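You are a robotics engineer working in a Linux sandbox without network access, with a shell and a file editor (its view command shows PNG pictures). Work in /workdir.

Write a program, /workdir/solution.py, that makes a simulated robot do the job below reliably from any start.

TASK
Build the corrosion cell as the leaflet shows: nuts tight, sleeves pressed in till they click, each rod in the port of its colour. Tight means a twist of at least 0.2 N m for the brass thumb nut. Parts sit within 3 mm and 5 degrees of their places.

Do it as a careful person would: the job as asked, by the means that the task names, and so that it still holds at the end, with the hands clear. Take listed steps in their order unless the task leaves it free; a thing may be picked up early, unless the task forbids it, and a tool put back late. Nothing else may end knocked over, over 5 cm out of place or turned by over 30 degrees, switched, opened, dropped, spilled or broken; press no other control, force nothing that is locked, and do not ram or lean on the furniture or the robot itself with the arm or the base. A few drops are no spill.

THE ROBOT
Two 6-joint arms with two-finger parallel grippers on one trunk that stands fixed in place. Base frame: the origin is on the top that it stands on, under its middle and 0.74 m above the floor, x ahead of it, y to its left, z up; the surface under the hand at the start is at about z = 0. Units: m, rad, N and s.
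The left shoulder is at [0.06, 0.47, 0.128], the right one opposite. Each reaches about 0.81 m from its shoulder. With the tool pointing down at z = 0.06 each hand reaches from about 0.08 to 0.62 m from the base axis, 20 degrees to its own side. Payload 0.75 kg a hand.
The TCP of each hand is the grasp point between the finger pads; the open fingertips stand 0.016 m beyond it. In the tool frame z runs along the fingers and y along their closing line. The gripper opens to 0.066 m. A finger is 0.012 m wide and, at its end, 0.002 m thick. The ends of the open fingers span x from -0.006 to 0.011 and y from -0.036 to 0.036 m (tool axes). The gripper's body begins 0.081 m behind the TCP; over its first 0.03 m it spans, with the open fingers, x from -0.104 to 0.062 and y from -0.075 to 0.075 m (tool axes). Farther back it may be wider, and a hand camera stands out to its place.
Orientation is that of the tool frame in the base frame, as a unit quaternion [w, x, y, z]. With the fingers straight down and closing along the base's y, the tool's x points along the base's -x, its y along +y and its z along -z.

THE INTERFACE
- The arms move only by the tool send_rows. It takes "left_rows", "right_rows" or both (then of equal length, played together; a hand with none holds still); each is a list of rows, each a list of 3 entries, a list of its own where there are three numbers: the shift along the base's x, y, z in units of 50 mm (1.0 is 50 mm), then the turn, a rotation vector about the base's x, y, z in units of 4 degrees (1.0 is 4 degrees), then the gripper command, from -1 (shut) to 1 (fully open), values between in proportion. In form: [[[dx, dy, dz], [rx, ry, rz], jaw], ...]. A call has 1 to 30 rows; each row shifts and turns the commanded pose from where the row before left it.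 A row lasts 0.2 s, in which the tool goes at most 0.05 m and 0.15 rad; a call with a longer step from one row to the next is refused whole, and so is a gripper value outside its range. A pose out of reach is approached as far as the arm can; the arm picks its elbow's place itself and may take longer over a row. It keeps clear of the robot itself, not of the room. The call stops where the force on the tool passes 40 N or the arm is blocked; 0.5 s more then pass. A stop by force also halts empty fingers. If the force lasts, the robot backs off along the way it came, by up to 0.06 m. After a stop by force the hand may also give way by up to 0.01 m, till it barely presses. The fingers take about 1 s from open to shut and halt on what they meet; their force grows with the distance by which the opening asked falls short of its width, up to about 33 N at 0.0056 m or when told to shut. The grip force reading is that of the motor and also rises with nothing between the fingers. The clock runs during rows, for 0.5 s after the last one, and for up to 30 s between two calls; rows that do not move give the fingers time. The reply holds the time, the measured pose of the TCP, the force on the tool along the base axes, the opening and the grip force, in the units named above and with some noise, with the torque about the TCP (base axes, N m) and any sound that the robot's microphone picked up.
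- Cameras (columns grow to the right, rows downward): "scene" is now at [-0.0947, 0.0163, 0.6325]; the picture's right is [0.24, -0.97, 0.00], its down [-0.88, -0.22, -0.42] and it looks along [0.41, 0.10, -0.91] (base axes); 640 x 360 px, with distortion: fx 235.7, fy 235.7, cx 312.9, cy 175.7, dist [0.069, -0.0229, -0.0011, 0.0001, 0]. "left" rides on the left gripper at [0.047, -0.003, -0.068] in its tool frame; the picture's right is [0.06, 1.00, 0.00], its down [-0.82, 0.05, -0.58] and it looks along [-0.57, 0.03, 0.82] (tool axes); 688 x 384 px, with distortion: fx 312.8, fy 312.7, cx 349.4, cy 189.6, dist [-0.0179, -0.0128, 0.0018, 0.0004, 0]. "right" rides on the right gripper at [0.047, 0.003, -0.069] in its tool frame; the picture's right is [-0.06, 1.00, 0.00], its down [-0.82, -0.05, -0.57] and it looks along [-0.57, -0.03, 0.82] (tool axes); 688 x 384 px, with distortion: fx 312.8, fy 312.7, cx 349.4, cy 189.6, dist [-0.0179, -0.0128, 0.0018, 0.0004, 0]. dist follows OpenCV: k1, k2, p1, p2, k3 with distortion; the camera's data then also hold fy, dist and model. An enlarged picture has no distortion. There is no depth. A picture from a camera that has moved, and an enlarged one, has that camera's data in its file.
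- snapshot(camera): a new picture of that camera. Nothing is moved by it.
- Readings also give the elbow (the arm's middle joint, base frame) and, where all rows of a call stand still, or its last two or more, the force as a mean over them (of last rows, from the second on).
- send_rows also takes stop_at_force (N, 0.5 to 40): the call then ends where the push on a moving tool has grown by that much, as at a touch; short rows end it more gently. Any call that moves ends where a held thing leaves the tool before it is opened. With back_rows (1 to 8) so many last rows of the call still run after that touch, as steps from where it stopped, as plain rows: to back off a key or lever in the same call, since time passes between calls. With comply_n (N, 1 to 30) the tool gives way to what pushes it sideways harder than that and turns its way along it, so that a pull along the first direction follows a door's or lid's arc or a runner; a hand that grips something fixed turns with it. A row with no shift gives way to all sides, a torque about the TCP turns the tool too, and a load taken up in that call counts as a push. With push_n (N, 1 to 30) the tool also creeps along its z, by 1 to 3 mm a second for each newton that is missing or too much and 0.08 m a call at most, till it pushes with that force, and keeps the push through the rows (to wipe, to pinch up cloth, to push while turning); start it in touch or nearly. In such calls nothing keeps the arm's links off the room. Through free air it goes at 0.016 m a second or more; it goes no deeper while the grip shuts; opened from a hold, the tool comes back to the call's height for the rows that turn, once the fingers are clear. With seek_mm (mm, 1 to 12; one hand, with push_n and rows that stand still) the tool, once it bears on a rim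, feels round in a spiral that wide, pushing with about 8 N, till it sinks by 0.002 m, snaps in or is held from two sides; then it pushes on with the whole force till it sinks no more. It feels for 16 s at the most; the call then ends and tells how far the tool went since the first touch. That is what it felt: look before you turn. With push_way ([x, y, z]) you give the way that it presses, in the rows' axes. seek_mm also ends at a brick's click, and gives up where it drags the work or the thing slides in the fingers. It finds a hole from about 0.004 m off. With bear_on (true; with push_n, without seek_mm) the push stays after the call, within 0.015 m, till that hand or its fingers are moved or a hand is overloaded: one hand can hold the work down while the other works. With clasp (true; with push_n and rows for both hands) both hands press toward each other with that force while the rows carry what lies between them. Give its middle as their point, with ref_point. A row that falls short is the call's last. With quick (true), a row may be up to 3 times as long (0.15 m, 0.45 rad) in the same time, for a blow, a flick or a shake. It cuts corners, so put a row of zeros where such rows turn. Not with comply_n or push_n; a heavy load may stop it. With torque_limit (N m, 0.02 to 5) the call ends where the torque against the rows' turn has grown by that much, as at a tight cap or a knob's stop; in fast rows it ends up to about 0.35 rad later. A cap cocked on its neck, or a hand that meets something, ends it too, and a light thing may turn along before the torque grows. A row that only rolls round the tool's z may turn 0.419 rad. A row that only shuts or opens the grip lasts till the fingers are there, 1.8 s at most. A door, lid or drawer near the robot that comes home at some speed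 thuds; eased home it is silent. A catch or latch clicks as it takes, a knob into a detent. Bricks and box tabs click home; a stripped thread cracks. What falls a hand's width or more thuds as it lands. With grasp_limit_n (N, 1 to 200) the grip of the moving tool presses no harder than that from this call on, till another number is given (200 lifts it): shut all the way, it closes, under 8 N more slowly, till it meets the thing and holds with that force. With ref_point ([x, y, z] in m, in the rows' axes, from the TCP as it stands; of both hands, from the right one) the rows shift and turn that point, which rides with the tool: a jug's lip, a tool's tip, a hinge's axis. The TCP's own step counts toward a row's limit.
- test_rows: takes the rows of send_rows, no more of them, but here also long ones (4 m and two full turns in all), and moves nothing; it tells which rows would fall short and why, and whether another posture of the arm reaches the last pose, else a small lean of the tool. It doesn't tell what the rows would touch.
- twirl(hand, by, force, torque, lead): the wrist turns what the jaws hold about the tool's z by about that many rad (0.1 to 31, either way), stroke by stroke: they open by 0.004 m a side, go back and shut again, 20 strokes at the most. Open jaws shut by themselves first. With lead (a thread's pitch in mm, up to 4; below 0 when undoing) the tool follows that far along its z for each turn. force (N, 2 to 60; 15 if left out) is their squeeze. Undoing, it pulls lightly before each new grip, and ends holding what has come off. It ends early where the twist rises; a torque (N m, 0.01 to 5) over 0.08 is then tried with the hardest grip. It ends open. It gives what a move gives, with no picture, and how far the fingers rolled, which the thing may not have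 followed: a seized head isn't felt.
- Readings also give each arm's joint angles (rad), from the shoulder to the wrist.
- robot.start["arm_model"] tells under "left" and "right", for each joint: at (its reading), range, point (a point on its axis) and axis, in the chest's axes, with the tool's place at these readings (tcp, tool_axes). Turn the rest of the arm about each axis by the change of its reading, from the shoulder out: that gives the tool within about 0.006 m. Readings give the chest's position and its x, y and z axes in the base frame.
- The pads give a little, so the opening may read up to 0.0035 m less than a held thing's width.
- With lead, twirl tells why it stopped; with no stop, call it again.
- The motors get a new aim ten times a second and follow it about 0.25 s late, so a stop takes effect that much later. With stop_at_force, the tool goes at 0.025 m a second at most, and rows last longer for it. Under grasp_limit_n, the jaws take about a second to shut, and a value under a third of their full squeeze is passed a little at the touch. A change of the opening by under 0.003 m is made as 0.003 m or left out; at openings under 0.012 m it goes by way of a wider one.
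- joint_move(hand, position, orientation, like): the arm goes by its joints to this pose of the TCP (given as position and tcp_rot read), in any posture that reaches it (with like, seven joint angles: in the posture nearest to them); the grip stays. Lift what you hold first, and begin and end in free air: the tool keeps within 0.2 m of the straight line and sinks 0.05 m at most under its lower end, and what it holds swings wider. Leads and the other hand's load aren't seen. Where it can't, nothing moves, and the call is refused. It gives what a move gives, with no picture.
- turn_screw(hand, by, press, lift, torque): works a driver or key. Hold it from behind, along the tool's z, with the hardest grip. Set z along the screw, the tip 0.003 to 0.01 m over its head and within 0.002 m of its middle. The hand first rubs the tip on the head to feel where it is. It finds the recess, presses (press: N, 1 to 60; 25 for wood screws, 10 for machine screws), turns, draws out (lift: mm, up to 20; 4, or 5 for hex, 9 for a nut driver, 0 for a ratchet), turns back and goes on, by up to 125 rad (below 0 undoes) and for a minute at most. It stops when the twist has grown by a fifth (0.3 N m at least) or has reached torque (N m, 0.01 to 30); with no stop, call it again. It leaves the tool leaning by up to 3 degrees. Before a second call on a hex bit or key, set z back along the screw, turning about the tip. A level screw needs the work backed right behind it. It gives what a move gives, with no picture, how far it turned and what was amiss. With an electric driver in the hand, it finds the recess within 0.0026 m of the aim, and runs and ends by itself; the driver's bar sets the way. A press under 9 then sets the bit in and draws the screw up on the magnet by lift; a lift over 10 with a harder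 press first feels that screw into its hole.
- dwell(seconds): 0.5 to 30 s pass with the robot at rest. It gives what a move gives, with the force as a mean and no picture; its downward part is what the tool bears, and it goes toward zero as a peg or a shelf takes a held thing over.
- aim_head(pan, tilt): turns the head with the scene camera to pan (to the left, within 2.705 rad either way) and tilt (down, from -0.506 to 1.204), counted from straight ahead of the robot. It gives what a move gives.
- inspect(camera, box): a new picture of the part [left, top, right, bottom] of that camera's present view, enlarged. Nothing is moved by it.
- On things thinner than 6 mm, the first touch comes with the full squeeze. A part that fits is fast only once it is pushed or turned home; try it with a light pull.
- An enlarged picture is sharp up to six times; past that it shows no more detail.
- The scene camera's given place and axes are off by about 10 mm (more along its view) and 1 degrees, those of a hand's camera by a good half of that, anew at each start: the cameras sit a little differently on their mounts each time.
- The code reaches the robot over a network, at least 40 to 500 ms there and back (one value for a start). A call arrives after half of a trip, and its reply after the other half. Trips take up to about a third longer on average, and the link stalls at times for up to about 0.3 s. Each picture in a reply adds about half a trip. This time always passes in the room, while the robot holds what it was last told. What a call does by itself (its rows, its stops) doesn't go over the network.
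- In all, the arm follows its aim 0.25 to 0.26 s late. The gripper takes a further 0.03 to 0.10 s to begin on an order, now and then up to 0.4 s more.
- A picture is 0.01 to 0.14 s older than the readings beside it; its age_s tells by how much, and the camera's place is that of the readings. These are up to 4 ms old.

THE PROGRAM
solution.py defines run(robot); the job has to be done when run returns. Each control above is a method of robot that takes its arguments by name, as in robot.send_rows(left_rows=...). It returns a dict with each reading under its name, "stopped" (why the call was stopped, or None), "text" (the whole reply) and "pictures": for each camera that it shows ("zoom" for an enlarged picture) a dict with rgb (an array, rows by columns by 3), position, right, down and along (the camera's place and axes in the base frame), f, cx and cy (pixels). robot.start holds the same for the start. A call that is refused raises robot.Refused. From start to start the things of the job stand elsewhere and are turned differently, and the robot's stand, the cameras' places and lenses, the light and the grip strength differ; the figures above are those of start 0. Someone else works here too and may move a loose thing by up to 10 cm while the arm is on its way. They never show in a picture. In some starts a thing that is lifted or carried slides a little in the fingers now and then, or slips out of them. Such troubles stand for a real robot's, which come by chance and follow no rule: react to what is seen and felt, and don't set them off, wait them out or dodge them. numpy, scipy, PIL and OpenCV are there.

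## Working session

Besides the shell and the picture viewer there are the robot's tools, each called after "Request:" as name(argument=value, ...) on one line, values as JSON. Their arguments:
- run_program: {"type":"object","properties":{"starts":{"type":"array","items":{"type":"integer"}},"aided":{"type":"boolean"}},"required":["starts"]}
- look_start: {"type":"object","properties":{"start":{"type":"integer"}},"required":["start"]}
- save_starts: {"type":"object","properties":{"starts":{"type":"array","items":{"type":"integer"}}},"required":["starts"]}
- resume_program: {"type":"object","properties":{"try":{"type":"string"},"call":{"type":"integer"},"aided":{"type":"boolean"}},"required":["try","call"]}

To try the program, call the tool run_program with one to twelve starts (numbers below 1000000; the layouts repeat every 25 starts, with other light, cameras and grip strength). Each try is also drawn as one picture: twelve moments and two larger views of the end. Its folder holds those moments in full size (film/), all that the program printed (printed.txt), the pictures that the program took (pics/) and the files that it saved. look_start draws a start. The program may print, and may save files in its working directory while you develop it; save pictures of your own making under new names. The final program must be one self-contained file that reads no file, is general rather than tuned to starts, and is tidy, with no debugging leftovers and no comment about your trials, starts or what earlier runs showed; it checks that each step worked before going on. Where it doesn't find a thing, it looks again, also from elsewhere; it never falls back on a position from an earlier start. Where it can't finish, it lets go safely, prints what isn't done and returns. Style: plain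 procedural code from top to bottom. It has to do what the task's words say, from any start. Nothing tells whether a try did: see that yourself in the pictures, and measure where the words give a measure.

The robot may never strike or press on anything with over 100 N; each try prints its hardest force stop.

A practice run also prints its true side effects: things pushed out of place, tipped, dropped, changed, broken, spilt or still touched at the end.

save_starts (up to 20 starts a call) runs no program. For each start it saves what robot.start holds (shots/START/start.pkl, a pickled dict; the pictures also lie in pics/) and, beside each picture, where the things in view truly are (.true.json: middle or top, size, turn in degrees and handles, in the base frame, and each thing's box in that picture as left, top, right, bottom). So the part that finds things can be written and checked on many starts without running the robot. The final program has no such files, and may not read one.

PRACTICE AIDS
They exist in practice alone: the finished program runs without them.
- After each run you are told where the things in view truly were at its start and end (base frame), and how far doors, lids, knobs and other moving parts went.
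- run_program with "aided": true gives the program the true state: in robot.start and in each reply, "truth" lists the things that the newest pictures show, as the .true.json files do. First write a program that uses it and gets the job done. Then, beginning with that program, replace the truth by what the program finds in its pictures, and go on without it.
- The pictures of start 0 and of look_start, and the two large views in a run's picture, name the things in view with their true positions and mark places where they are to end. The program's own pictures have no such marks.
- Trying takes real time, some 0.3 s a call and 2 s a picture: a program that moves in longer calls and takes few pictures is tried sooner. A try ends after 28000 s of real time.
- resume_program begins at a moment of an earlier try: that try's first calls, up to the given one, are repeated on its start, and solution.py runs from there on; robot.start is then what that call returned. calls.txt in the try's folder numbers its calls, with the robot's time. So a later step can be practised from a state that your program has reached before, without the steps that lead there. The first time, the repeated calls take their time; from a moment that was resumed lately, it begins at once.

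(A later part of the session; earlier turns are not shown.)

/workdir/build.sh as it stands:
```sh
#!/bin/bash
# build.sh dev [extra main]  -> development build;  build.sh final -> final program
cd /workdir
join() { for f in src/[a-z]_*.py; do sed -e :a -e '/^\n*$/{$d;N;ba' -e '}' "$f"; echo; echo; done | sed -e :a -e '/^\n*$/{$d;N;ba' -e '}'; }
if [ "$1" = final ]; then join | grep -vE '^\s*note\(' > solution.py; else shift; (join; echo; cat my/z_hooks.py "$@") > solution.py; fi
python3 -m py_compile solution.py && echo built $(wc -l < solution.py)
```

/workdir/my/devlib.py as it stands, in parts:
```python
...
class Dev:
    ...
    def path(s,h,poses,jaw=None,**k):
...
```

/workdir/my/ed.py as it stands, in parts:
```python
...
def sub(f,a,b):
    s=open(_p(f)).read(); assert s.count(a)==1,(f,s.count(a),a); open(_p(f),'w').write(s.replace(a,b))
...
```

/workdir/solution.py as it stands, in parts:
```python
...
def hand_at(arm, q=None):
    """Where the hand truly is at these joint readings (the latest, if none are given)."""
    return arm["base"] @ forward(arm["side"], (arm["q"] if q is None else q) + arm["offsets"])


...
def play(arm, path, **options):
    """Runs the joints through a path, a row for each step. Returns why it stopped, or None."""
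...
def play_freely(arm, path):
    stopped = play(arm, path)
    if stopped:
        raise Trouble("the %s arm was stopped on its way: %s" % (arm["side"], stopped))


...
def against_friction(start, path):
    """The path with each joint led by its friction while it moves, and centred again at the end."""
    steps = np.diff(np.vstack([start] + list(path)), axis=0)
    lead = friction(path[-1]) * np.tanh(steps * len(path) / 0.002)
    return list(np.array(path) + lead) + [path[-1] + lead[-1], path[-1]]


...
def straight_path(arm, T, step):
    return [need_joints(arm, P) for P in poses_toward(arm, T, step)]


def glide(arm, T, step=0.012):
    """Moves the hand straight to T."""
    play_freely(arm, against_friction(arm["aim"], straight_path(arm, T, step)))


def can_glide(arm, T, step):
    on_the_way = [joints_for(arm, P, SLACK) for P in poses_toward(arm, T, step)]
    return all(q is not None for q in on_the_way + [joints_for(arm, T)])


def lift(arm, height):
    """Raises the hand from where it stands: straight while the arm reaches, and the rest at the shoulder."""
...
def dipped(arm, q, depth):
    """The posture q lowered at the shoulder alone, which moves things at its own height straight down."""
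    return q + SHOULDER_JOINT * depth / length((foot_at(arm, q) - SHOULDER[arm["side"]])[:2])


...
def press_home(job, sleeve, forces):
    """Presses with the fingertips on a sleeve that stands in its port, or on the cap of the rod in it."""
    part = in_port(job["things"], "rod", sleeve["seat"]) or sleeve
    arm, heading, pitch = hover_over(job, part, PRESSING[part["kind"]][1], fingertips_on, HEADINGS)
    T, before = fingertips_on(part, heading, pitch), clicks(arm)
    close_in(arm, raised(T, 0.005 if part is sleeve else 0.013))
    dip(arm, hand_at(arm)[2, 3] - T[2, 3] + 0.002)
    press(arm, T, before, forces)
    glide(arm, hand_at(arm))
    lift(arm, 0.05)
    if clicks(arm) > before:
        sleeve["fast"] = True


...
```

View /workdir/my/ends_078.png

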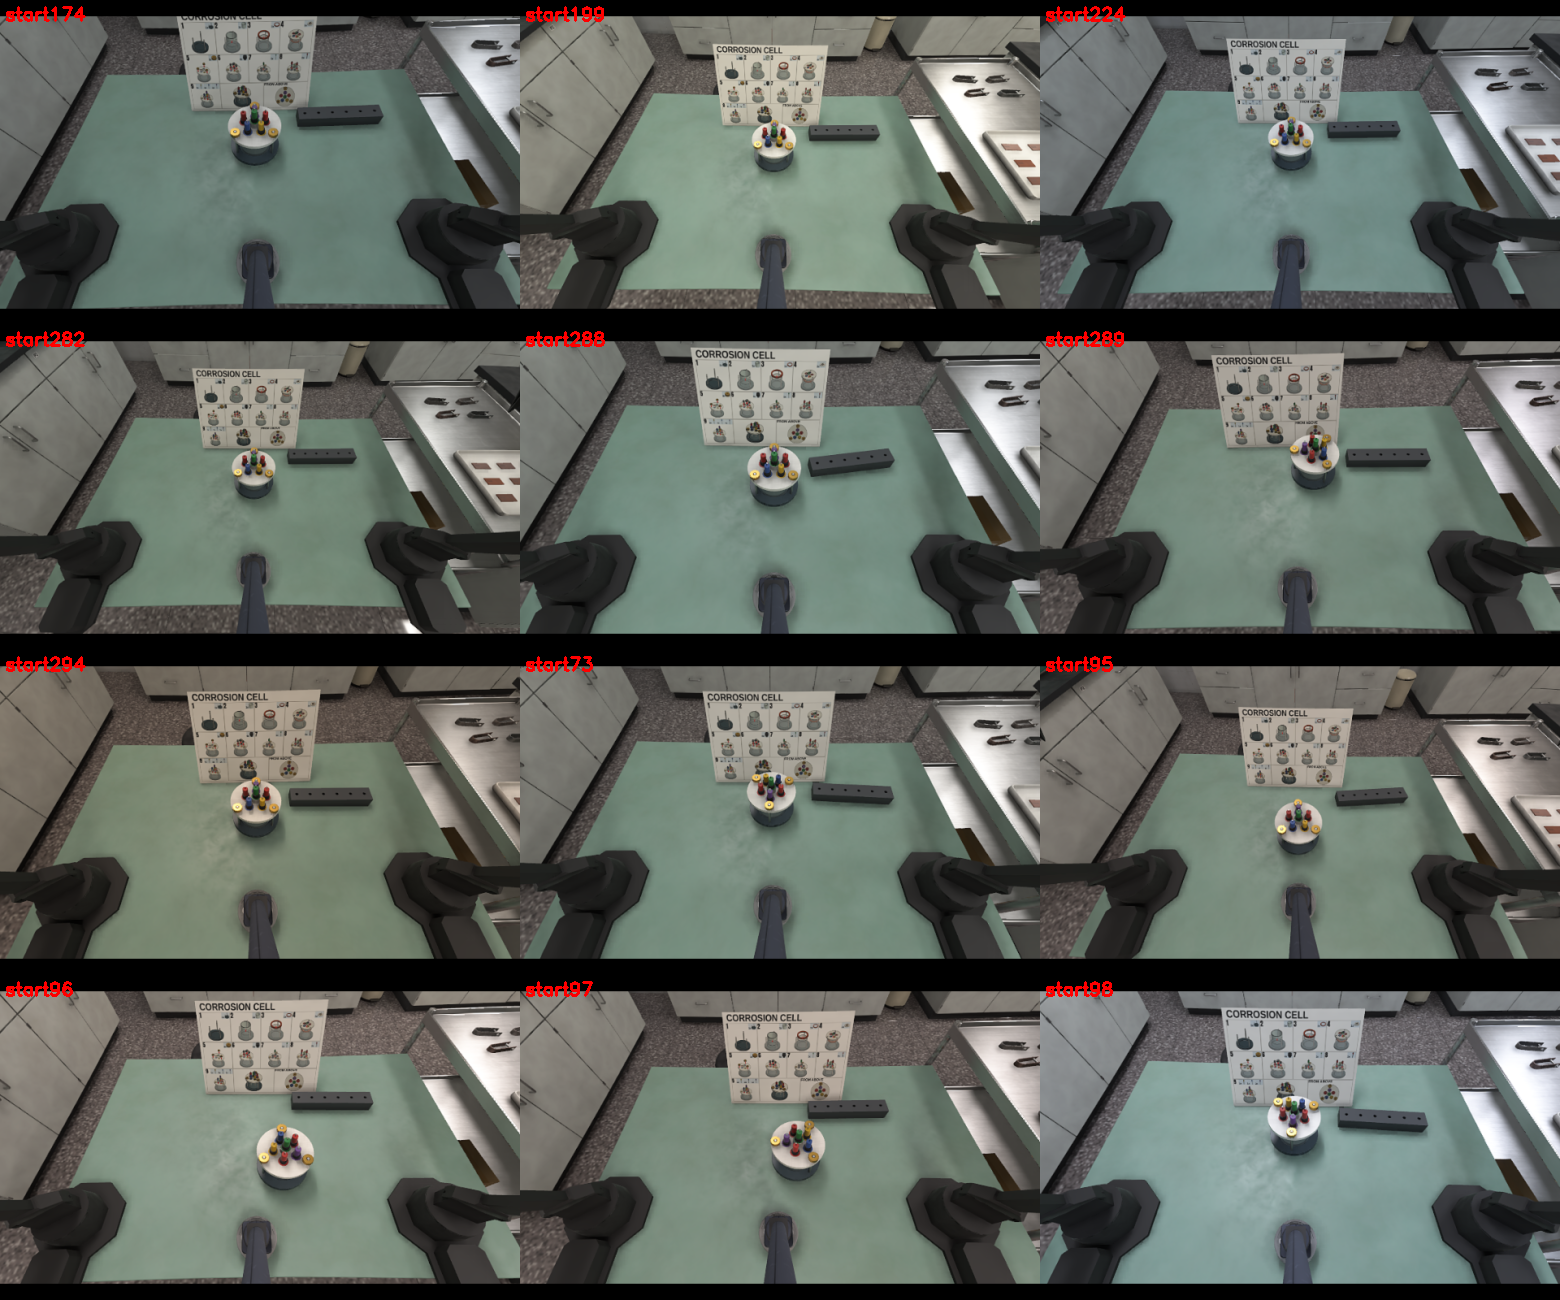

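```bash
cd /workdir && for d in runs/078_start*; do echo "$d: $(grep -E "torque_limit': 0.(22|3)}" $d/log.txt | sed -E 's/.*turned (-?[0-9.]+) of ([0-9.]+) .*: ([0-9.]+)\} lag (-?[0-9.]+) torque (-?[0-9.]+).*/\1\/\2@\3:\5/' | tr '\n' ' ')"; done | cut -c1-420; cat src/a_geometry.py | head -40
```

```text
runs/078_start174: 0.09/0.80@0.22:-0.27 0.08/0.45@0.3:-0.28 0.77/0.80@0.22:0.28 0.14/0.80@0.22:-0.24 0.23/0.45@0.3:-0.13 0.77/0.80@0.22:0.06 0.61/0.80@0.22:-0.20 0.27/0.45@0.3:-0.22 
runs/078_start199: 0.47/0.80@0.22:-0.21 0.14/0.45@0.3:-0.31 0.11/0.80@0.22:-0.26 0.17/0.45@0.3:-0.32 0.22/0.80@0.22:-0.24 0.15/0.45@0.3:-0.26 
runs/078_start224: 0.09/0.80@0.22:-0.39 0.14/0.45@0.3:-0.19 0.78/0.80@0.22:0.12 0.47/0.80@0.22:-0.17 0.39/0.45@0.3:0.33 0.77/0.80@0.22:0.03 0.61/0.80@0.22:-0.20 0.34/0.45@0.3:-0.18 
runs/078_start282: 0.09/0.80@0.22:-0.29 0.30/0.45@0.3:-0.24 0.77/0.80@0.22:0.25 0.24/0.80@0.22:-0.13 0.16/0.45@0.3:-0.33 0.69/0.80@0.22:-0.20 0.26/0.45@0.3:-0.16 
runs/078_start288: 0.17/0.80@0.22:-0.22 0.31/0.45@0.3:-0.26 0.75/0.80@0.22:-0.12 0.39/0.45@0.3:0.35 0.78/0.80@0.22:0.10 0.66/0.80@0.22:-0.07 0.16/0.45@0.3:-0.25 
runs/078_start289: 0.04/0.80@0.22:-0.29 0.17/0.45@0.3:-0.15 0.66/0.80@0.22:-0.22 0.17/0.45@0.3:-0.28 0.52/0.80@0.22:-0.16 0.09/0.45@0.3:-0.24 
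runs/078_start294: 0.15/0.80@0.22:-0.03 0.39/0.45@0.3:-0.30 0.68/0.80@0.22:-0.10 0.33/0.45@0.3:-0.18 0.13/0.80@0.22:-0.26 0.16/0.45@0.3:-0.33 
runs/078_start73: 0.05/0.80@0.22:-0.30 0.21/0.45@0.3:-0.09 0.78/0.80@0.22:0.19 0.28/0.80@0.22:-0.14 0.35/0.45@0.3:-0.14 0.78/0.80@0.22:0.19 0.42/0.80@0.22:-0.16 0.28/0.45@0.3:-0.06 
runs/078_start95: 0.05/0.80@0.22:-0.28 0.24/0.45@0.3:-0.23 0.60/0.80@0.22:-0.12 0.35/0.45@0.3:-0.07 0.77/0.80@0.22:0.25 0.13/0.80@0.22:-0.25 0.18/0.45@0.3:-0.25 
runs/078_start96: 0.12/0.80@0.22:-0.24 0.06/0.45@0.3:-0.29 0.79/0.80@0.22:0.09 0.77/0.80@0.22:0.26 0.21/0.80@0.22:-0.14 0.23/0.45@0.3:-0.16 0.78/0.80@0.22:0.16 0.31/0.80@0.22:-0.24 0.38/0.45@0.3:-0.03 
runs/078_start97: 0.09/0.80@0.22:-0.31 0.12/0.45@0.3:-0.26 0.78/0.80@0.22:0.15 0.49/0.80@0.22:-0.16 0.38/0.45@0.3:-0.06 0.73/0.80@0.22:-0.18 0.24/0.45@0.3:-0.19 
runs/078_start98: 0.19/0.80@0.22:-0.20 0.29/0.45@0.3:-0.19 0.77/0.80@0.22:0.24 0.16/0.80@0.22:-0.21 0.38/0.45@0.3:0.28 0.77/0.80@0.22:0.15 0.29/0.80@0.22:-0.16 0.40/0.45@0.3:0.22 
"""Builds the corrosion cell: jar, gasket, lid, thumb nuts, port sleeves and rods.

The scene camera finds the parts roughly. Each hand camera is calibrated against
its own fingers and a large part, and then measures every part and every seat by
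fitting a model of its edges. Poses are 4 x 4 matrices in the base frame.
"""
import functools
import math
import re

import cv2
import numpy as np
from scipy.optimize import linear_sum_assignment
from scipy.spatial.transform import Rotation

MM = 0.001
DEG = math.pi / 180
UP = np.array([0.0, 0.0, 1.0])
HEADINGS = np.arange(36) * 10 * DEG


# ---------------------------------------------------------------- poses

def rot_y(a):
    c, s = math.cos(a), math.sin(a)
    return np.array([[c, 0, s], [0, 1, 0], [-s, 0, c]])


def rot_z(a):
    c, s = math.cos(a), math.sin(a)
    return np.array([[c, -s, 0], [s, c, 0], [0, 0, 1]])


def rot_exp(w):
    return cv2.Rodrigues(np.array(w, float))[0]


def rot_log(R):
    return Rotation.from_matrix(R).as_rotvec()
```

```bash
cd /workdir; cat my/ed.py
```

```text
import glob as _g
def _p(f): return _g.glob('/workdir/src/'+f+'*')[0]
def sub(f,a,b):
    s=open(_p(f)).read(); assert s.count(a)==1,(f,s.count(a),a); open(_p(f),'w').write(s.replace(a,b))
def cut(f,start,end,new):
    s=open(_p(f)).read(); i=s.index(start); j=len(s) if end is None else s.index(end,i); open(_p(f),'w').write(s[:i]+new+s[j:])
```

```bash
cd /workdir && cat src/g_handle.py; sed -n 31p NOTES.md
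```

```text
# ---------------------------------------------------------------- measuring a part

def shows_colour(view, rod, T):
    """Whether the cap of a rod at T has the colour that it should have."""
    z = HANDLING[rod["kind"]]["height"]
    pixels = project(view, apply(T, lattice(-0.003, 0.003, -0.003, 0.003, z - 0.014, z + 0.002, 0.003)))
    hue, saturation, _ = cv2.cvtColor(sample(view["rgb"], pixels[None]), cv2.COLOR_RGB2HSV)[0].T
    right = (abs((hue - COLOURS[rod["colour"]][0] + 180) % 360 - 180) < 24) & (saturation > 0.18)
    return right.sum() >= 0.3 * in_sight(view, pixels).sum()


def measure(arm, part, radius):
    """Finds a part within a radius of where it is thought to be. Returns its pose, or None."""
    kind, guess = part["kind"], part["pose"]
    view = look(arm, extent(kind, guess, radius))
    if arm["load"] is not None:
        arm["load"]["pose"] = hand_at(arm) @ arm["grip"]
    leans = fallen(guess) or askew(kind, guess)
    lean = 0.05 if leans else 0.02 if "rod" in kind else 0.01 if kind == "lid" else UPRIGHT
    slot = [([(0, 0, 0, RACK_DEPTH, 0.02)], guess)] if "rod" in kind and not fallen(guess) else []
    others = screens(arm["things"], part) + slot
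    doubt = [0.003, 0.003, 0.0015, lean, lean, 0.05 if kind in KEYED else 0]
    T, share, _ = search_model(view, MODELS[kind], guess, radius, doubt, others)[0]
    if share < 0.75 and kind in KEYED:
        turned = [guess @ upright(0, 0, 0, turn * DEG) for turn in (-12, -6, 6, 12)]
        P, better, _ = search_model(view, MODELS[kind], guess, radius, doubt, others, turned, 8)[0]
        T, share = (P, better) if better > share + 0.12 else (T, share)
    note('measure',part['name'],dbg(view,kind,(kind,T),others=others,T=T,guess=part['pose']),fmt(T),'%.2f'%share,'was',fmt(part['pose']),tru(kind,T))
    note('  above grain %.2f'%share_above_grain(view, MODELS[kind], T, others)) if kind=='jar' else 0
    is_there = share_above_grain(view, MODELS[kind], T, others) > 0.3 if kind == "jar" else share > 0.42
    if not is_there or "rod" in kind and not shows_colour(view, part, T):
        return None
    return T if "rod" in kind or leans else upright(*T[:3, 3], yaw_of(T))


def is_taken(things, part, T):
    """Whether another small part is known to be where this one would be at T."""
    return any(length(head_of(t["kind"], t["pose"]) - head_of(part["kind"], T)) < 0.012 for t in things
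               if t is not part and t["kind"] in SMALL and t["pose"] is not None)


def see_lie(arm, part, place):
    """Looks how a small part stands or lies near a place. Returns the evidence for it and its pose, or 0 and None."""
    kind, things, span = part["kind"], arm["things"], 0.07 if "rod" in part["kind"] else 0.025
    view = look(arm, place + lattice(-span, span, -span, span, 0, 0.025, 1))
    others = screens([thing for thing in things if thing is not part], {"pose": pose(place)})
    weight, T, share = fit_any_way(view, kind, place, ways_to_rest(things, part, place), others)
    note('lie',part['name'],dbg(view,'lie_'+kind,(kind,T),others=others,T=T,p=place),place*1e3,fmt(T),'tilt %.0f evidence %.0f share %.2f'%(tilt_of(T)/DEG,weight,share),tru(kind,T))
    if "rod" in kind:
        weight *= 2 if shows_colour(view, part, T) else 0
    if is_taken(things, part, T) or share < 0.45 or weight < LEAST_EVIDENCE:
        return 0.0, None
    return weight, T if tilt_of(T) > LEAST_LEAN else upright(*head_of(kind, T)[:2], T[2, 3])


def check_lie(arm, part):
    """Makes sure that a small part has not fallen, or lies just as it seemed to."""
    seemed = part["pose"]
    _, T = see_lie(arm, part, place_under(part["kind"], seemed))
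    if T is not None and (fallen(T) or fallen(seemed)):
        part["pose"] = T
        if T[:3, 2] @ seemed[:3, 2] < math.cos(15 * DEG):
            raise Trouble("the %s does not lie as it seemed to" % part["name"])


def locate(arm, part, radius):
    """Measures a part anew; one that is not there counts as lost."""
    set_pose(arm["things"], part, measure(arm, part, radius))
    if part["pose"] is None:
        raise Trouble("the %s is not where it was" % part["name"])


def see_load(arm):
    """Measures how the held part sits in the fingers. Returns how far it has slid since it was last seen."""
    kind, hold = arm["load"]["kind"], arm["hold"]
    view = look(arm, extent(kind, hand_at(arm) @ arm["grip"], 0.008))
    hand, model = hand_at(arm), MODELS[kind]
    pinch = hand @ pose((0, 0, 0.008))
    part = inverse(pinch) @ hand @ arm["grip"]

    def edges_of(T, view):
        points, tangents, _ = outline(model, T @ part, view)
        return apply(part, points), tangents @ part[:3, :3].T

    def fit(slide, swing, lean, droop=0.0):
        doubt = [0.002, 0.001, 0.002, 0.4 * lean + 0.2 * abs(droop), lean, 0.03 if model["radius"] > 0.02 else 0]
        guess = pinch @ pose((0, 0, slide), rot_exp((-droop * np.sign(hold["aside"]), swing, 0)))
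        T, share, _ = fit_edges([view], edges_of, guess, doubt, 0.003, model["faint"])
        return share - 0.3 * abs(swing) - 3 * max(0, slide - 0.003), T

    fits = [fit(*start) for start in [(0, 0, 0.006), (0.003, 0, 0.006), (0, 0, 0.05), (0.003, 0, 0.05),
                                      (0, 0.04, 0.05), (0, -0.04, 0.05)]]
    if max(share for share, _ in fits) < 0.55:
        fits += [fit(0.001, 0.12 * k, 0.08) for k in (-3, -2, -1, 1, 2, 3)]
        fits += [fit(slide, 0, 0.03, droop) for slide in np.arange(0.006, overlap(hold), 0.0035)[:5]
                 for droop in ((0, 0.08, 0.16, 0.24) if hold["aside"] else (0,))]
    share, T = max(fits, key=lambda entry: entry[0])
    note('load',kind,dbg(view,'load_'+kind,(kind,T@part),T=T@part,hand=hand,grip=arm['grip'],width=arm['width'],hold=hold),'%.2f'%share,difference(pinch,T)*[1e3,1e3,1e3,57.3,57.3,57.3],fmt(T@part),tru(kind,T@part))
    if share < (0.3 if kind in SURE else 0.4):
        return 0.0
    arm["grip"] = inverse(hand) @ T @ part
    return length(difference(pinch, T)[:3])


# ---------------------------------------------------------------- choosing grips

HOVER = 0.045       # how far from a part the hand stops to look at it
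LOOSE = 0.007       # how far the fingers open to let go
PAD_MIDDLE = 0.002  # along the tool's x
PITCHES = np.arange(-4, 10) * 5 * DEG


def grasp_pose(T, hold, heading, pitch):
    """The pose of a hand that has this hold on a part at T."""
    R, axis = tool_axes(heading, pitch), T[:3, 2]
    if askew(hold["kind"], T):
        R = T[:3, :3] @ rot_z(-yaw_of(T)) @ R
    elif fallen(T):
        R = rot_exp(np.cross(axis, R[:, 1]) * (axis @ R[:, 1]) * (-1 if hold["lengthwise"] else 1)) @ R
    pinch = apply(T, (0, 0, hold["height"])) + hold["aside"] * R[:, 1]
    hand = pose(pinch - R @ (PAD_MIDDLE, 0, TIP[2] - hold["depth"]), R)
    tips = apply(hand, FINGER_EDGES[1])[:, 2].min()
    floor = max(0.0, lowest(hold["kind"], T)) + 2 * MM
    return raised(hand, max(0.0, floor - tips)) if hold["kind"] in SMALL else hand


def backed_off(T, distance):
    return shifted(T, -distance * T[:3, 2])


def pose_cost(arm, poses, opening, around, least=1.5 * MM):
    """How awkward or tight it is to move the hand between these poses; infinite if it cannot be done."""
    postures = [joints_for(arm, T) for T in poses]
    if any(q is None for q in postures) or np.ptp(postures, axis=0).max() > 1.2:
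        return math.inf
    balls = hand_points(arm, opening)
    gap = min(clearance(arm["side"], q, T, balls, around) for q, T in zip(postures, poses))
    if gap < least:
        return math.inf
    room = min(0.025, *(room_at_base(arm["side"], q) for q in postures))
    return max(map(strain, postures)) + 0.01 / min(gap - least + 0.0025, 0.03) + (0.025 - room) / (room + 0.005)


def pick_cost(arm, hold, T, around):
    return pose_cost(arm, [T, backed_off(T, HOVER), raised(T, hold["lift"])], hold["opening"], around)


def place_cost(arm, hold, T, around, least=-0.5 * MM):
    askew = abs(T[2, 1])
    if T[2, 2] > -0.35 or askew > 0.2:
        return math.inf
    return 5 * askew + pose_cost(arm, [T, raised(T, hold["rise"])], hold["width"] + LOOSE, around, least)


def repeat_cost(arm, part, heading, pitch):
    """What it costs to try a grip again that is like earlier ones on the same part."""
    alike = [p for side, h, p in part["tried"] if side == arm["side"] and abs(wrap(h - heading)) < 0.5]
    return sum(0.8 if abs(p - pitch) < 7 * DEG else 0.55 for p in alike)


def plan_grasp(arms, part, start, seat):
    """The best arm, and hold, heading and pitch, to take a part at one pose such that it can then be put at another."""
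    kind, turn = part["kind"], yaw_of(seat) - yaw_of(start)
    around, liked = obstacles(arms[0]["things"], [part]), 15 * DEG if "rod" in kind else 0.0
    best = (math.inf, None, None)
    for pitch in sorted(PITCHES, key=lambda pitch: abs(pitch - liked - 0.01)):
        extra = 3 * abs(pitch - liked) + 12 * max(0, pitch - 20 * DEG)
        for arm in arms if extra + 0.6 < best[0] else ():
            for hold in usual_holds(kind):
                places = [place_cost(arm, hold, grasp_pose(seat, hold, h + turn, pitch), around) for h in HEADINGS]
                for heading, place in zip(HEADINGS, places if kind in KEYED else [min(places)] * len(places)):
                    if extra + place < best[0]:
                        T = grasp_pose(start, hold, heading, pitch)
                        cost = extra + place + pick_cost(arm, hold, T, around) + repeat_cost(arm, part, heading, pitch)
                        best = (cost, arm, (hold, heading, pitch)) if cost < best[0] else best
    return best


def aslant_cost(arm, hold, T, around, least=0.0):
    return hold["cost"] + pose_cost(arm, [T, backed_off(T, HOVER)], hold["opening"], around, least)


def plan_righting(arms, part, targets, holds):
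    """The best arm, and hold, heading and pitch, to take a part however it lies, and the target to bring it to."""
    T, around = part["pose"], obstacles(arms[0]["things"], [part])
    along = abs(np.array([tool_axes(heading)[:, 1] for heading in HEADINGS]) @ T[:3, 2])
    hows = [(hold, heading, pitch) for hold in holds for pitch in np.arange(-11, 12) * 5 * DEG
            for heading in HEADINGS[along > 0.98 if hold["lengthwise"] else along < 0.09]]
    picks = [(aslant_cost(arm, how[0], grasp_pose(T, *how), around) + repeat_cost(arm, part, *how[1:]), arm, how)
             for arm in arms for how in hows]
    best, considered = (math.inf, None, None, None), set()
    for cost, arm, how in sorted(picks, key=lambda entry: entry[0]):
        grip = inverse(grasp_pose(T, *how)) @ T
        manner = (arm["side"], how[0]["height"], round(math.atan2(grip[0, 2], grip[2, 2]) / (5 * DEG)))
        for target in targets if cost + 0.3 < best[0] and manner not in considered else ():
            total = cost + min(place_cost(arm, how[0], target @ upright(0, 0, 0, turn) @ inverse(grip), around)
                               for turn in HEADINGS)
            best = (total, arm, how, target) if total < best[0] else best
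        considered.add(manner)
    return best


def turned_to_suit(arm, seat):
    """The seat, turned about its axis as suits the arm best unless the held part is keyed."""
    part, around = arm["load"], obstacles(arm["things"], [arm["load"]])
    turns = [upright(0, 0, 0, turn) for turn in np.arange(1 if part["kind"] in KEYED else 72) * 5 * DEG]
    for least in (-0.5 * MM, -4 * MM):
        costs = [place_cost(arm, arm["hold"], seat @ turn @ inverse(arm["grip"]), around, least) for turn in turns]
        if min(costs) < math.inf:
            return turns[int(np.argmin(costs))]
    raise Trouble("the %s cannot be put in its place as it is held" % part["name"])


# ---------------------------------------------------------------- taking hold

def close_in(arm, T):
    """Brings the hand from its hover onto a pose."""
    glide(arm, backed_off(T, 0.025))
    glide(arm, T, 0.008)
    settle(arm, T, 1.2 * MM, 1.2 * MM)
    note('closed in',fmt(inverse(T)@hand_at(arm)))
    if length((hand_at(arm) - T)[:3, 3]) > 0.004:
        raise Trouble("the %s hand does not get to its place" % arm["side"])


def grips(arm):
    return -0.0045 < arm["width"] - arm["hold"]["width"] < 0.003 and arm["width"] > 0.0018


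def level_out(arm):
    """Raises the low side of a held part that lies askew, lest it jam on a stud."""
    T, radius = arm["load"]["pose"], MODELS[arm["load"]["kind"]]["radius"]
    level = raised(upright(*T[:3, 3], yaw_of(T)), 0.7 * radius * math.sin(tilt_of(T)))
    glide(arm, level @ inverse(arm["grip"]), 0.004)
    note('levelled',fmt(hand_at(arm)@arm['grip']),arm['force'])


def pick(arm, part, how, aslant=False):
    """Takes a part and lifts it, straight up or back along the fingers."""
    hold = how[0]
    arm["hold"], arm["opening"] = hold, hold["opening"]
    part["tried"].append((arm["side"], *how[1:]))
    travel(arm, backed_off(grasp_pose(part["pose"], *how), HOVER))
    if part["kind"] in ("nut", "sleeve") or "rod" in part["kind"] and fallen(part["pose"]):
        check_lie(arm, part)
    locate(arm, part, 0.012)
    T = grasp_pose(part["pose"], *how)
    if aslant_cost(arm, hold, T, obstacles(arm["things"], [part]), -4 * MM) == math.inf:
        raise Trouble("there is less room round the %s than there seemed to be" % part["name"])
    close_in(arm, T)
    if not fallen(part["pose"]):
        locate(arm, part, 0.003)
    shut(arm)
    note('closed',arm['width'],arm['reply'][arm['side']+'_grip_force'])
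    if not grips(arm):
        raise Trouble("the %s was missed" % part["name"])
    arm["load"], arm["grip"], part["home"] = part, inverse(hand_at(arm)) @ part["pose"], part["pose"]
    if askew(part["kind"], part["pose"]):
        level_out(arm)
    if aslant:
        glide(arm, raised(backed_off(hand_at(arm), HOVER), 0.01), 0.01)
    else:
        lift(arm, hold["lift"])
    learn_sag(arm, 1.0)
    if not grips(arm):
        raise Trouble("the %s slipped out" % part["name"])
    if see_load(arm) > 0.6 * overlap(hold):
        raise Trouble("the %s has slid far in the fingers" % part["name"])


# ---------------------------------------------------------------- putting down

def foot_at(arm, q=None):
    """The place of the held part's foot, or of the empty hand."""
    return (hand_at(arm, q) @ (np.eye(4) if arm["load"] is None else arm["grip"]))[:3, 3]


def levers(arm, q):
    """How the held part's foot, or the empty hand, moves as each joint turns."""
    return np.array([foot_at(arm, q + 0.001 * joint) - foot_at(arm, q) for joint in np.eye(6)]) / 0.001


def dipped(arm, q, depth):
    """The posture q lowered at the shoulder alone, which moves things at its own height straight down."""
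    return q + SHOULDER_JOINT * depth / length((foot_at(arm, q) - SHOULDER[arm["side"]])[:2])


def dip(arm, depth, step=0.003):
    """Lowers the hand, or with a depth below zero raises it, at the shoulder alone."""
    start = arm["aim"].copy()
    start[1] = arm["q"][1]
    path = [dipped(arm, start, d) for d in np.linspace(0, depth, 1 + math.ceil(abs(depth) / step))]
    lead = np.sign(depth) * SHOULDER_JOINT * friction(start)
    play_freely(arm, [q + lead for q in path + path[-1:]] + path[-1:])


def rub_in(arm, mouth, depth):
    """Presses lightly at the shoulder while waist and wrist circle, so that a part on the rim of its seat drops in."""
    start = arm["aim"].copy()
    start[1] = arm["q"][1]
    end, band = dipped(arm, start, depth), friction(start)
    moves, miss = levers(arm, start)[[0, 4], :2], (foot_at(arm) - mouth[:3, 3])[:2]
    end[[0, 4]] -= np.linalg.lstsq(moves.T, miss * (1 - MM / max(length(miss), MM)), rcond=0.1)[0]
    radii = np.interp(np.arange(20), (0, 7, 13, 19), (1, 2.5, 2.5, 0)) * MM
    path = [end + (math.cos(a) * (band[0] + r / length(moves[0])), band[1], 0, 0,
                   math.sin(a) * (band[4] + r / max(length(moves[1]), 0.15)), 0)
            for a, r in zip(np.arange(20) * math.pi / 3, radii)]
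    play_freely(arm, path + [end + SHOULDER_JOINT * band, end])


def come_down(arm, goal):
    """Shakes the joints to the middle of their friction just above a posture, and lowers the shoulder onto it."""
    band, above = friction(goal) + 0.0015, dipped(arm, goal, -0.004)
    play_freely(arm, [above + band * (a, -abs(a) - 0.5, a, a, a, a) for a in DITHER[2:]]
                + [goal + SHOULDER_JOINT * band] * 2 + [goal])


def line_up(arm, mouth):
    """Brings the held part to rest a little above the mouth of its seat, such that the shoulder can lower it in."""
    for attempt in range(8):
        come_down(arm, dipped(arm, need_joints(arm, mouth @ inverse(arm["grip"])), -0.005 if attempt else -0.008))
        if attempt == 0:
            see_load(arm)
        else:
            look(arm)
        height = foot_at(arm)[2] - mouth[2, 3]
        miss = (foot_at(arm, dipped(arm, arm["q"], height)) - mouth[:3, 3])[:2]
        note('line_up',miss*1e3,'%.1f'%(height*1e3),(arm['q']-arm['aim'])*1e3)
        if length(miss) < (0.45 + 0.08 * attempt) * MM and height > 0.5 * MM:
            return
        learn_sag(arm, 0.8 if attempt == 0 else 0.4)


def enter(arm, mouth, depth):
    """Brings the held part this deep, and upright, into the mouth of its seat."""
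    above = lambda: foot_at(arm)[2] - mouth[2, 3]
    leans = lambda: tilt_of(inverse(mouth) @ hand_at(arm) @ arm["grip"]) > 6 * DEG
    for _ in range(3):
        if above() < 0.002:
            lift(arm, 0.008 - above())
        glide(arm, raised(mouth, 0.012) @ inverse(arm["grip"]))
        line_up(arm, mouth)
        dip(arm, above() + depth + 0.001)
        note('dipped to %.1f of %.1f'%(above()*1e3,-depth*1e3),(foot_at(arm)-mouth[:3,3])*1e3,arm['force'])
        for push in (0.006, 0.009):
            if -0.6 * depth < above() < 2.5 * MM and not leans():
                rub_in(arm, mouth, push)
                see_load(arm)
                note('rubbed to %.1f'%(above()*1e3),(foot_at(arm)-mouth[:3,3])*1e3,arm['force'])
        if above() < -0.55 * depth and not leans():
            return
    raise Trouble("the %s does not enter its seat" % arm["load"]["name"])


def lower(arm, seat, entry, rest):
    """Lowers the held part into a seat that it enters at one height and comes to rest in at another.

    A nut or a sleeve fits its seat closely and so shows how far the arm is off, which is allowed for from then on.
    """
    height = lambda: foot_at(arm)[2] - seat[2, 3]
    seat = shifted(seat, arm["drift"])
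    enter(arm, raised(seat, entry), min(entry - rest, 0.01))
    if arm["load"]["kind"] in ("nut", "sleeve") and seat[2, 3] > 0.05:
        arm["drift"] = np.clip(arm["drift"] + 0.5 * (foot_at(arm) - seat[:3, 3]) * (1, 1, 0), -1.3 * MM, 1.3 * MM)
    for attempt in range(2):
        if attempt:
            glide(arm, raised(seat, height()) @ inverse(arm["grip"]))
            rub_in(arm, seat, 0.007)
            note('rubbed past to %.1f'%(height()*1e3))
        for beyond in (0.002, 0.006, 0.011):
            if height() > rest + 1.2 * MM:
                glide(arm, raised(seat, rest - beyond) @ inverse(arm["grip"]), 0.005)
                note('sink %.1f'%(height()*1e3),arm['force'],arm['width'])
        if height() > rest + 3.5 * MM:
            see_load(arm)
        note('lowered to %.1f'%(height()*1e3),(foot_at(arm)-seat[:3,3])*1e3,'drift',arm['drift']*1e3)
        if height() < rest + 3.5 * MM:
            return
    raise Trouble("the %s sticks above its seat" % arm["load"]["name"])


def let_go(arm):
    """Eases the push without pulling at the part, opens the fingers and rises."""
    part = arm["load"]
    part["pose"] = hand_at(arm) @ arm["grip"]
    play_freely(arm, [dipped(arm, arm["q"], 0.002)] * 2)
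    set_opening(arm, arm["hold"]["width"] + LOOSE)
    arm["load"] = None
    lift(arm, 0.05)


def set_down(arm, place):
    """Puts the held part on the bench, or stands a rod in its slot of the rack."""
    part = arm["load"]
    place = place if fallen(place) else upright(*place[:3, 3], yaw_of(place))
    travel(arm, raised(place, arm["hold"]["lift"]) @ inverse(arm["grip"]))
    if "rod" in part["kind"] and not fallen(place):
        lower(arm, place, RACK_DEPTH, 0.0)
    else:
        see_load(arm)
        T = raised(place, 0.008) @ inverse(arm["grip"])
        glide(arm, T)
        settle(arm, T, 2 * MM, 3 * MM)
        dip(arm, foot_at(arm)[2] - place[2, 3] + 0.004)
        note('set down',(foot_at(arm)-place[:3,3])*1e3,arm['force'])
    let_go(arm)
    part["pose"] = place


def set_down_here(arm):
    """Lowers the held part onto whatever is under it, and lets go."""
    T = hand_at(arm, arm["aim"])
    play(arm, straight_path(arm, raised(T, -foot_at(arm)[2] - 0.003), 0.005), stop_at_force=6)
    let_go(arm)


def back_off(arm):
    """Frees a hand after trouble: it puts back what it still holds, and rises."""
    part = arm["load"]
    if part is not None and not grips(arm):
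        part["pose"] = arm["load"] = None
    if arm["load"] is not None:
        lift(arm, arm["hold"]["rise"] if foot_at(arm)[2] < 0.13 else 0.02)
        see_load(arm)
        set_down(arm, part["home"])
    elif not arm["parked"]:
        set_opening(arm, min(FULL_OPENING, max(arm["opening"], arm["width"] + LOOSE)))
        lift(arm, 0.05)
```

```bash
cd /workdir && python3 - <<'E'
import sys; sys.path.insert(0,'my')
from ed import *
sub('d_','''def can_glide(arm, T, step):''','''def ease_off(arm):
    """Ends a push. A stop by force on the way ends it just as well."""
    play(arm, against_friction(arm["aim"], straight_path(arm, hand_at(arm), 0.012)))


def can_glide(arm, T, step):''')
sub('i_','''    glide(arm, hand_at(arm))
    lift(arm, 0.05)
    if clicks''','''    ease_off(arm)
    lift(arm, 0.05)
    if clicks''')
sub('g_','''    play_freely(arm, [dipped(arm, arm["q"], 0.002)] * 2)''','''    play(arm, [dipped(arm, arm["q"], 0.002)] * 2)''')
E
cp -r src my/backup/src_e42; ./build.sh final && awk 'length>120' solution.py | wc -l; python3 -m pyflakes solution.py 2>&1 | head; python3 - <<'E'
import ast,re
s=open('/workdir/solution.py').read(); t=ast.parse(s)
names=[n.name for n in t.body if isinstance(n,ast.FunctionDef)]
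for n in t.body:
    if isinstance(n,ast.Assign):
        for x in n.targets:
            names+= [y.id for y in ast.walk(x) if isinstance(y,ast.Name)]
print([n for n in names if len(re.findall(r'\b'+n+r'\b',s))<2])
# unused locals
for f in ast.walk(t):
    if isinstance(f,ast.FunctionDef):
        st={n.id for n in ast.walk(f) if isinstance(n,ast.Name) and isinstance(n.ctx,ast.Store)}|{a.arg for a in f.args.args}
        ld={n.id for n in ast.walk(f) if isinstance(n,ast.Name) and isinstance(n.ctx,ast.Load)}
        u=st-ld-{'_'}
        if u: print(f.name,u)
print(re.findall(r'.*\b(?:note|dbg|tru|fmt|open|truth|pickle)\(.*',s))
E
grep -n -i "start [0-9]\|trial\|earlier run\|debug\|TODO" solution.py
```

```text
built 2604
0
python3.13: No module named pyflakes
['run']
[]
```

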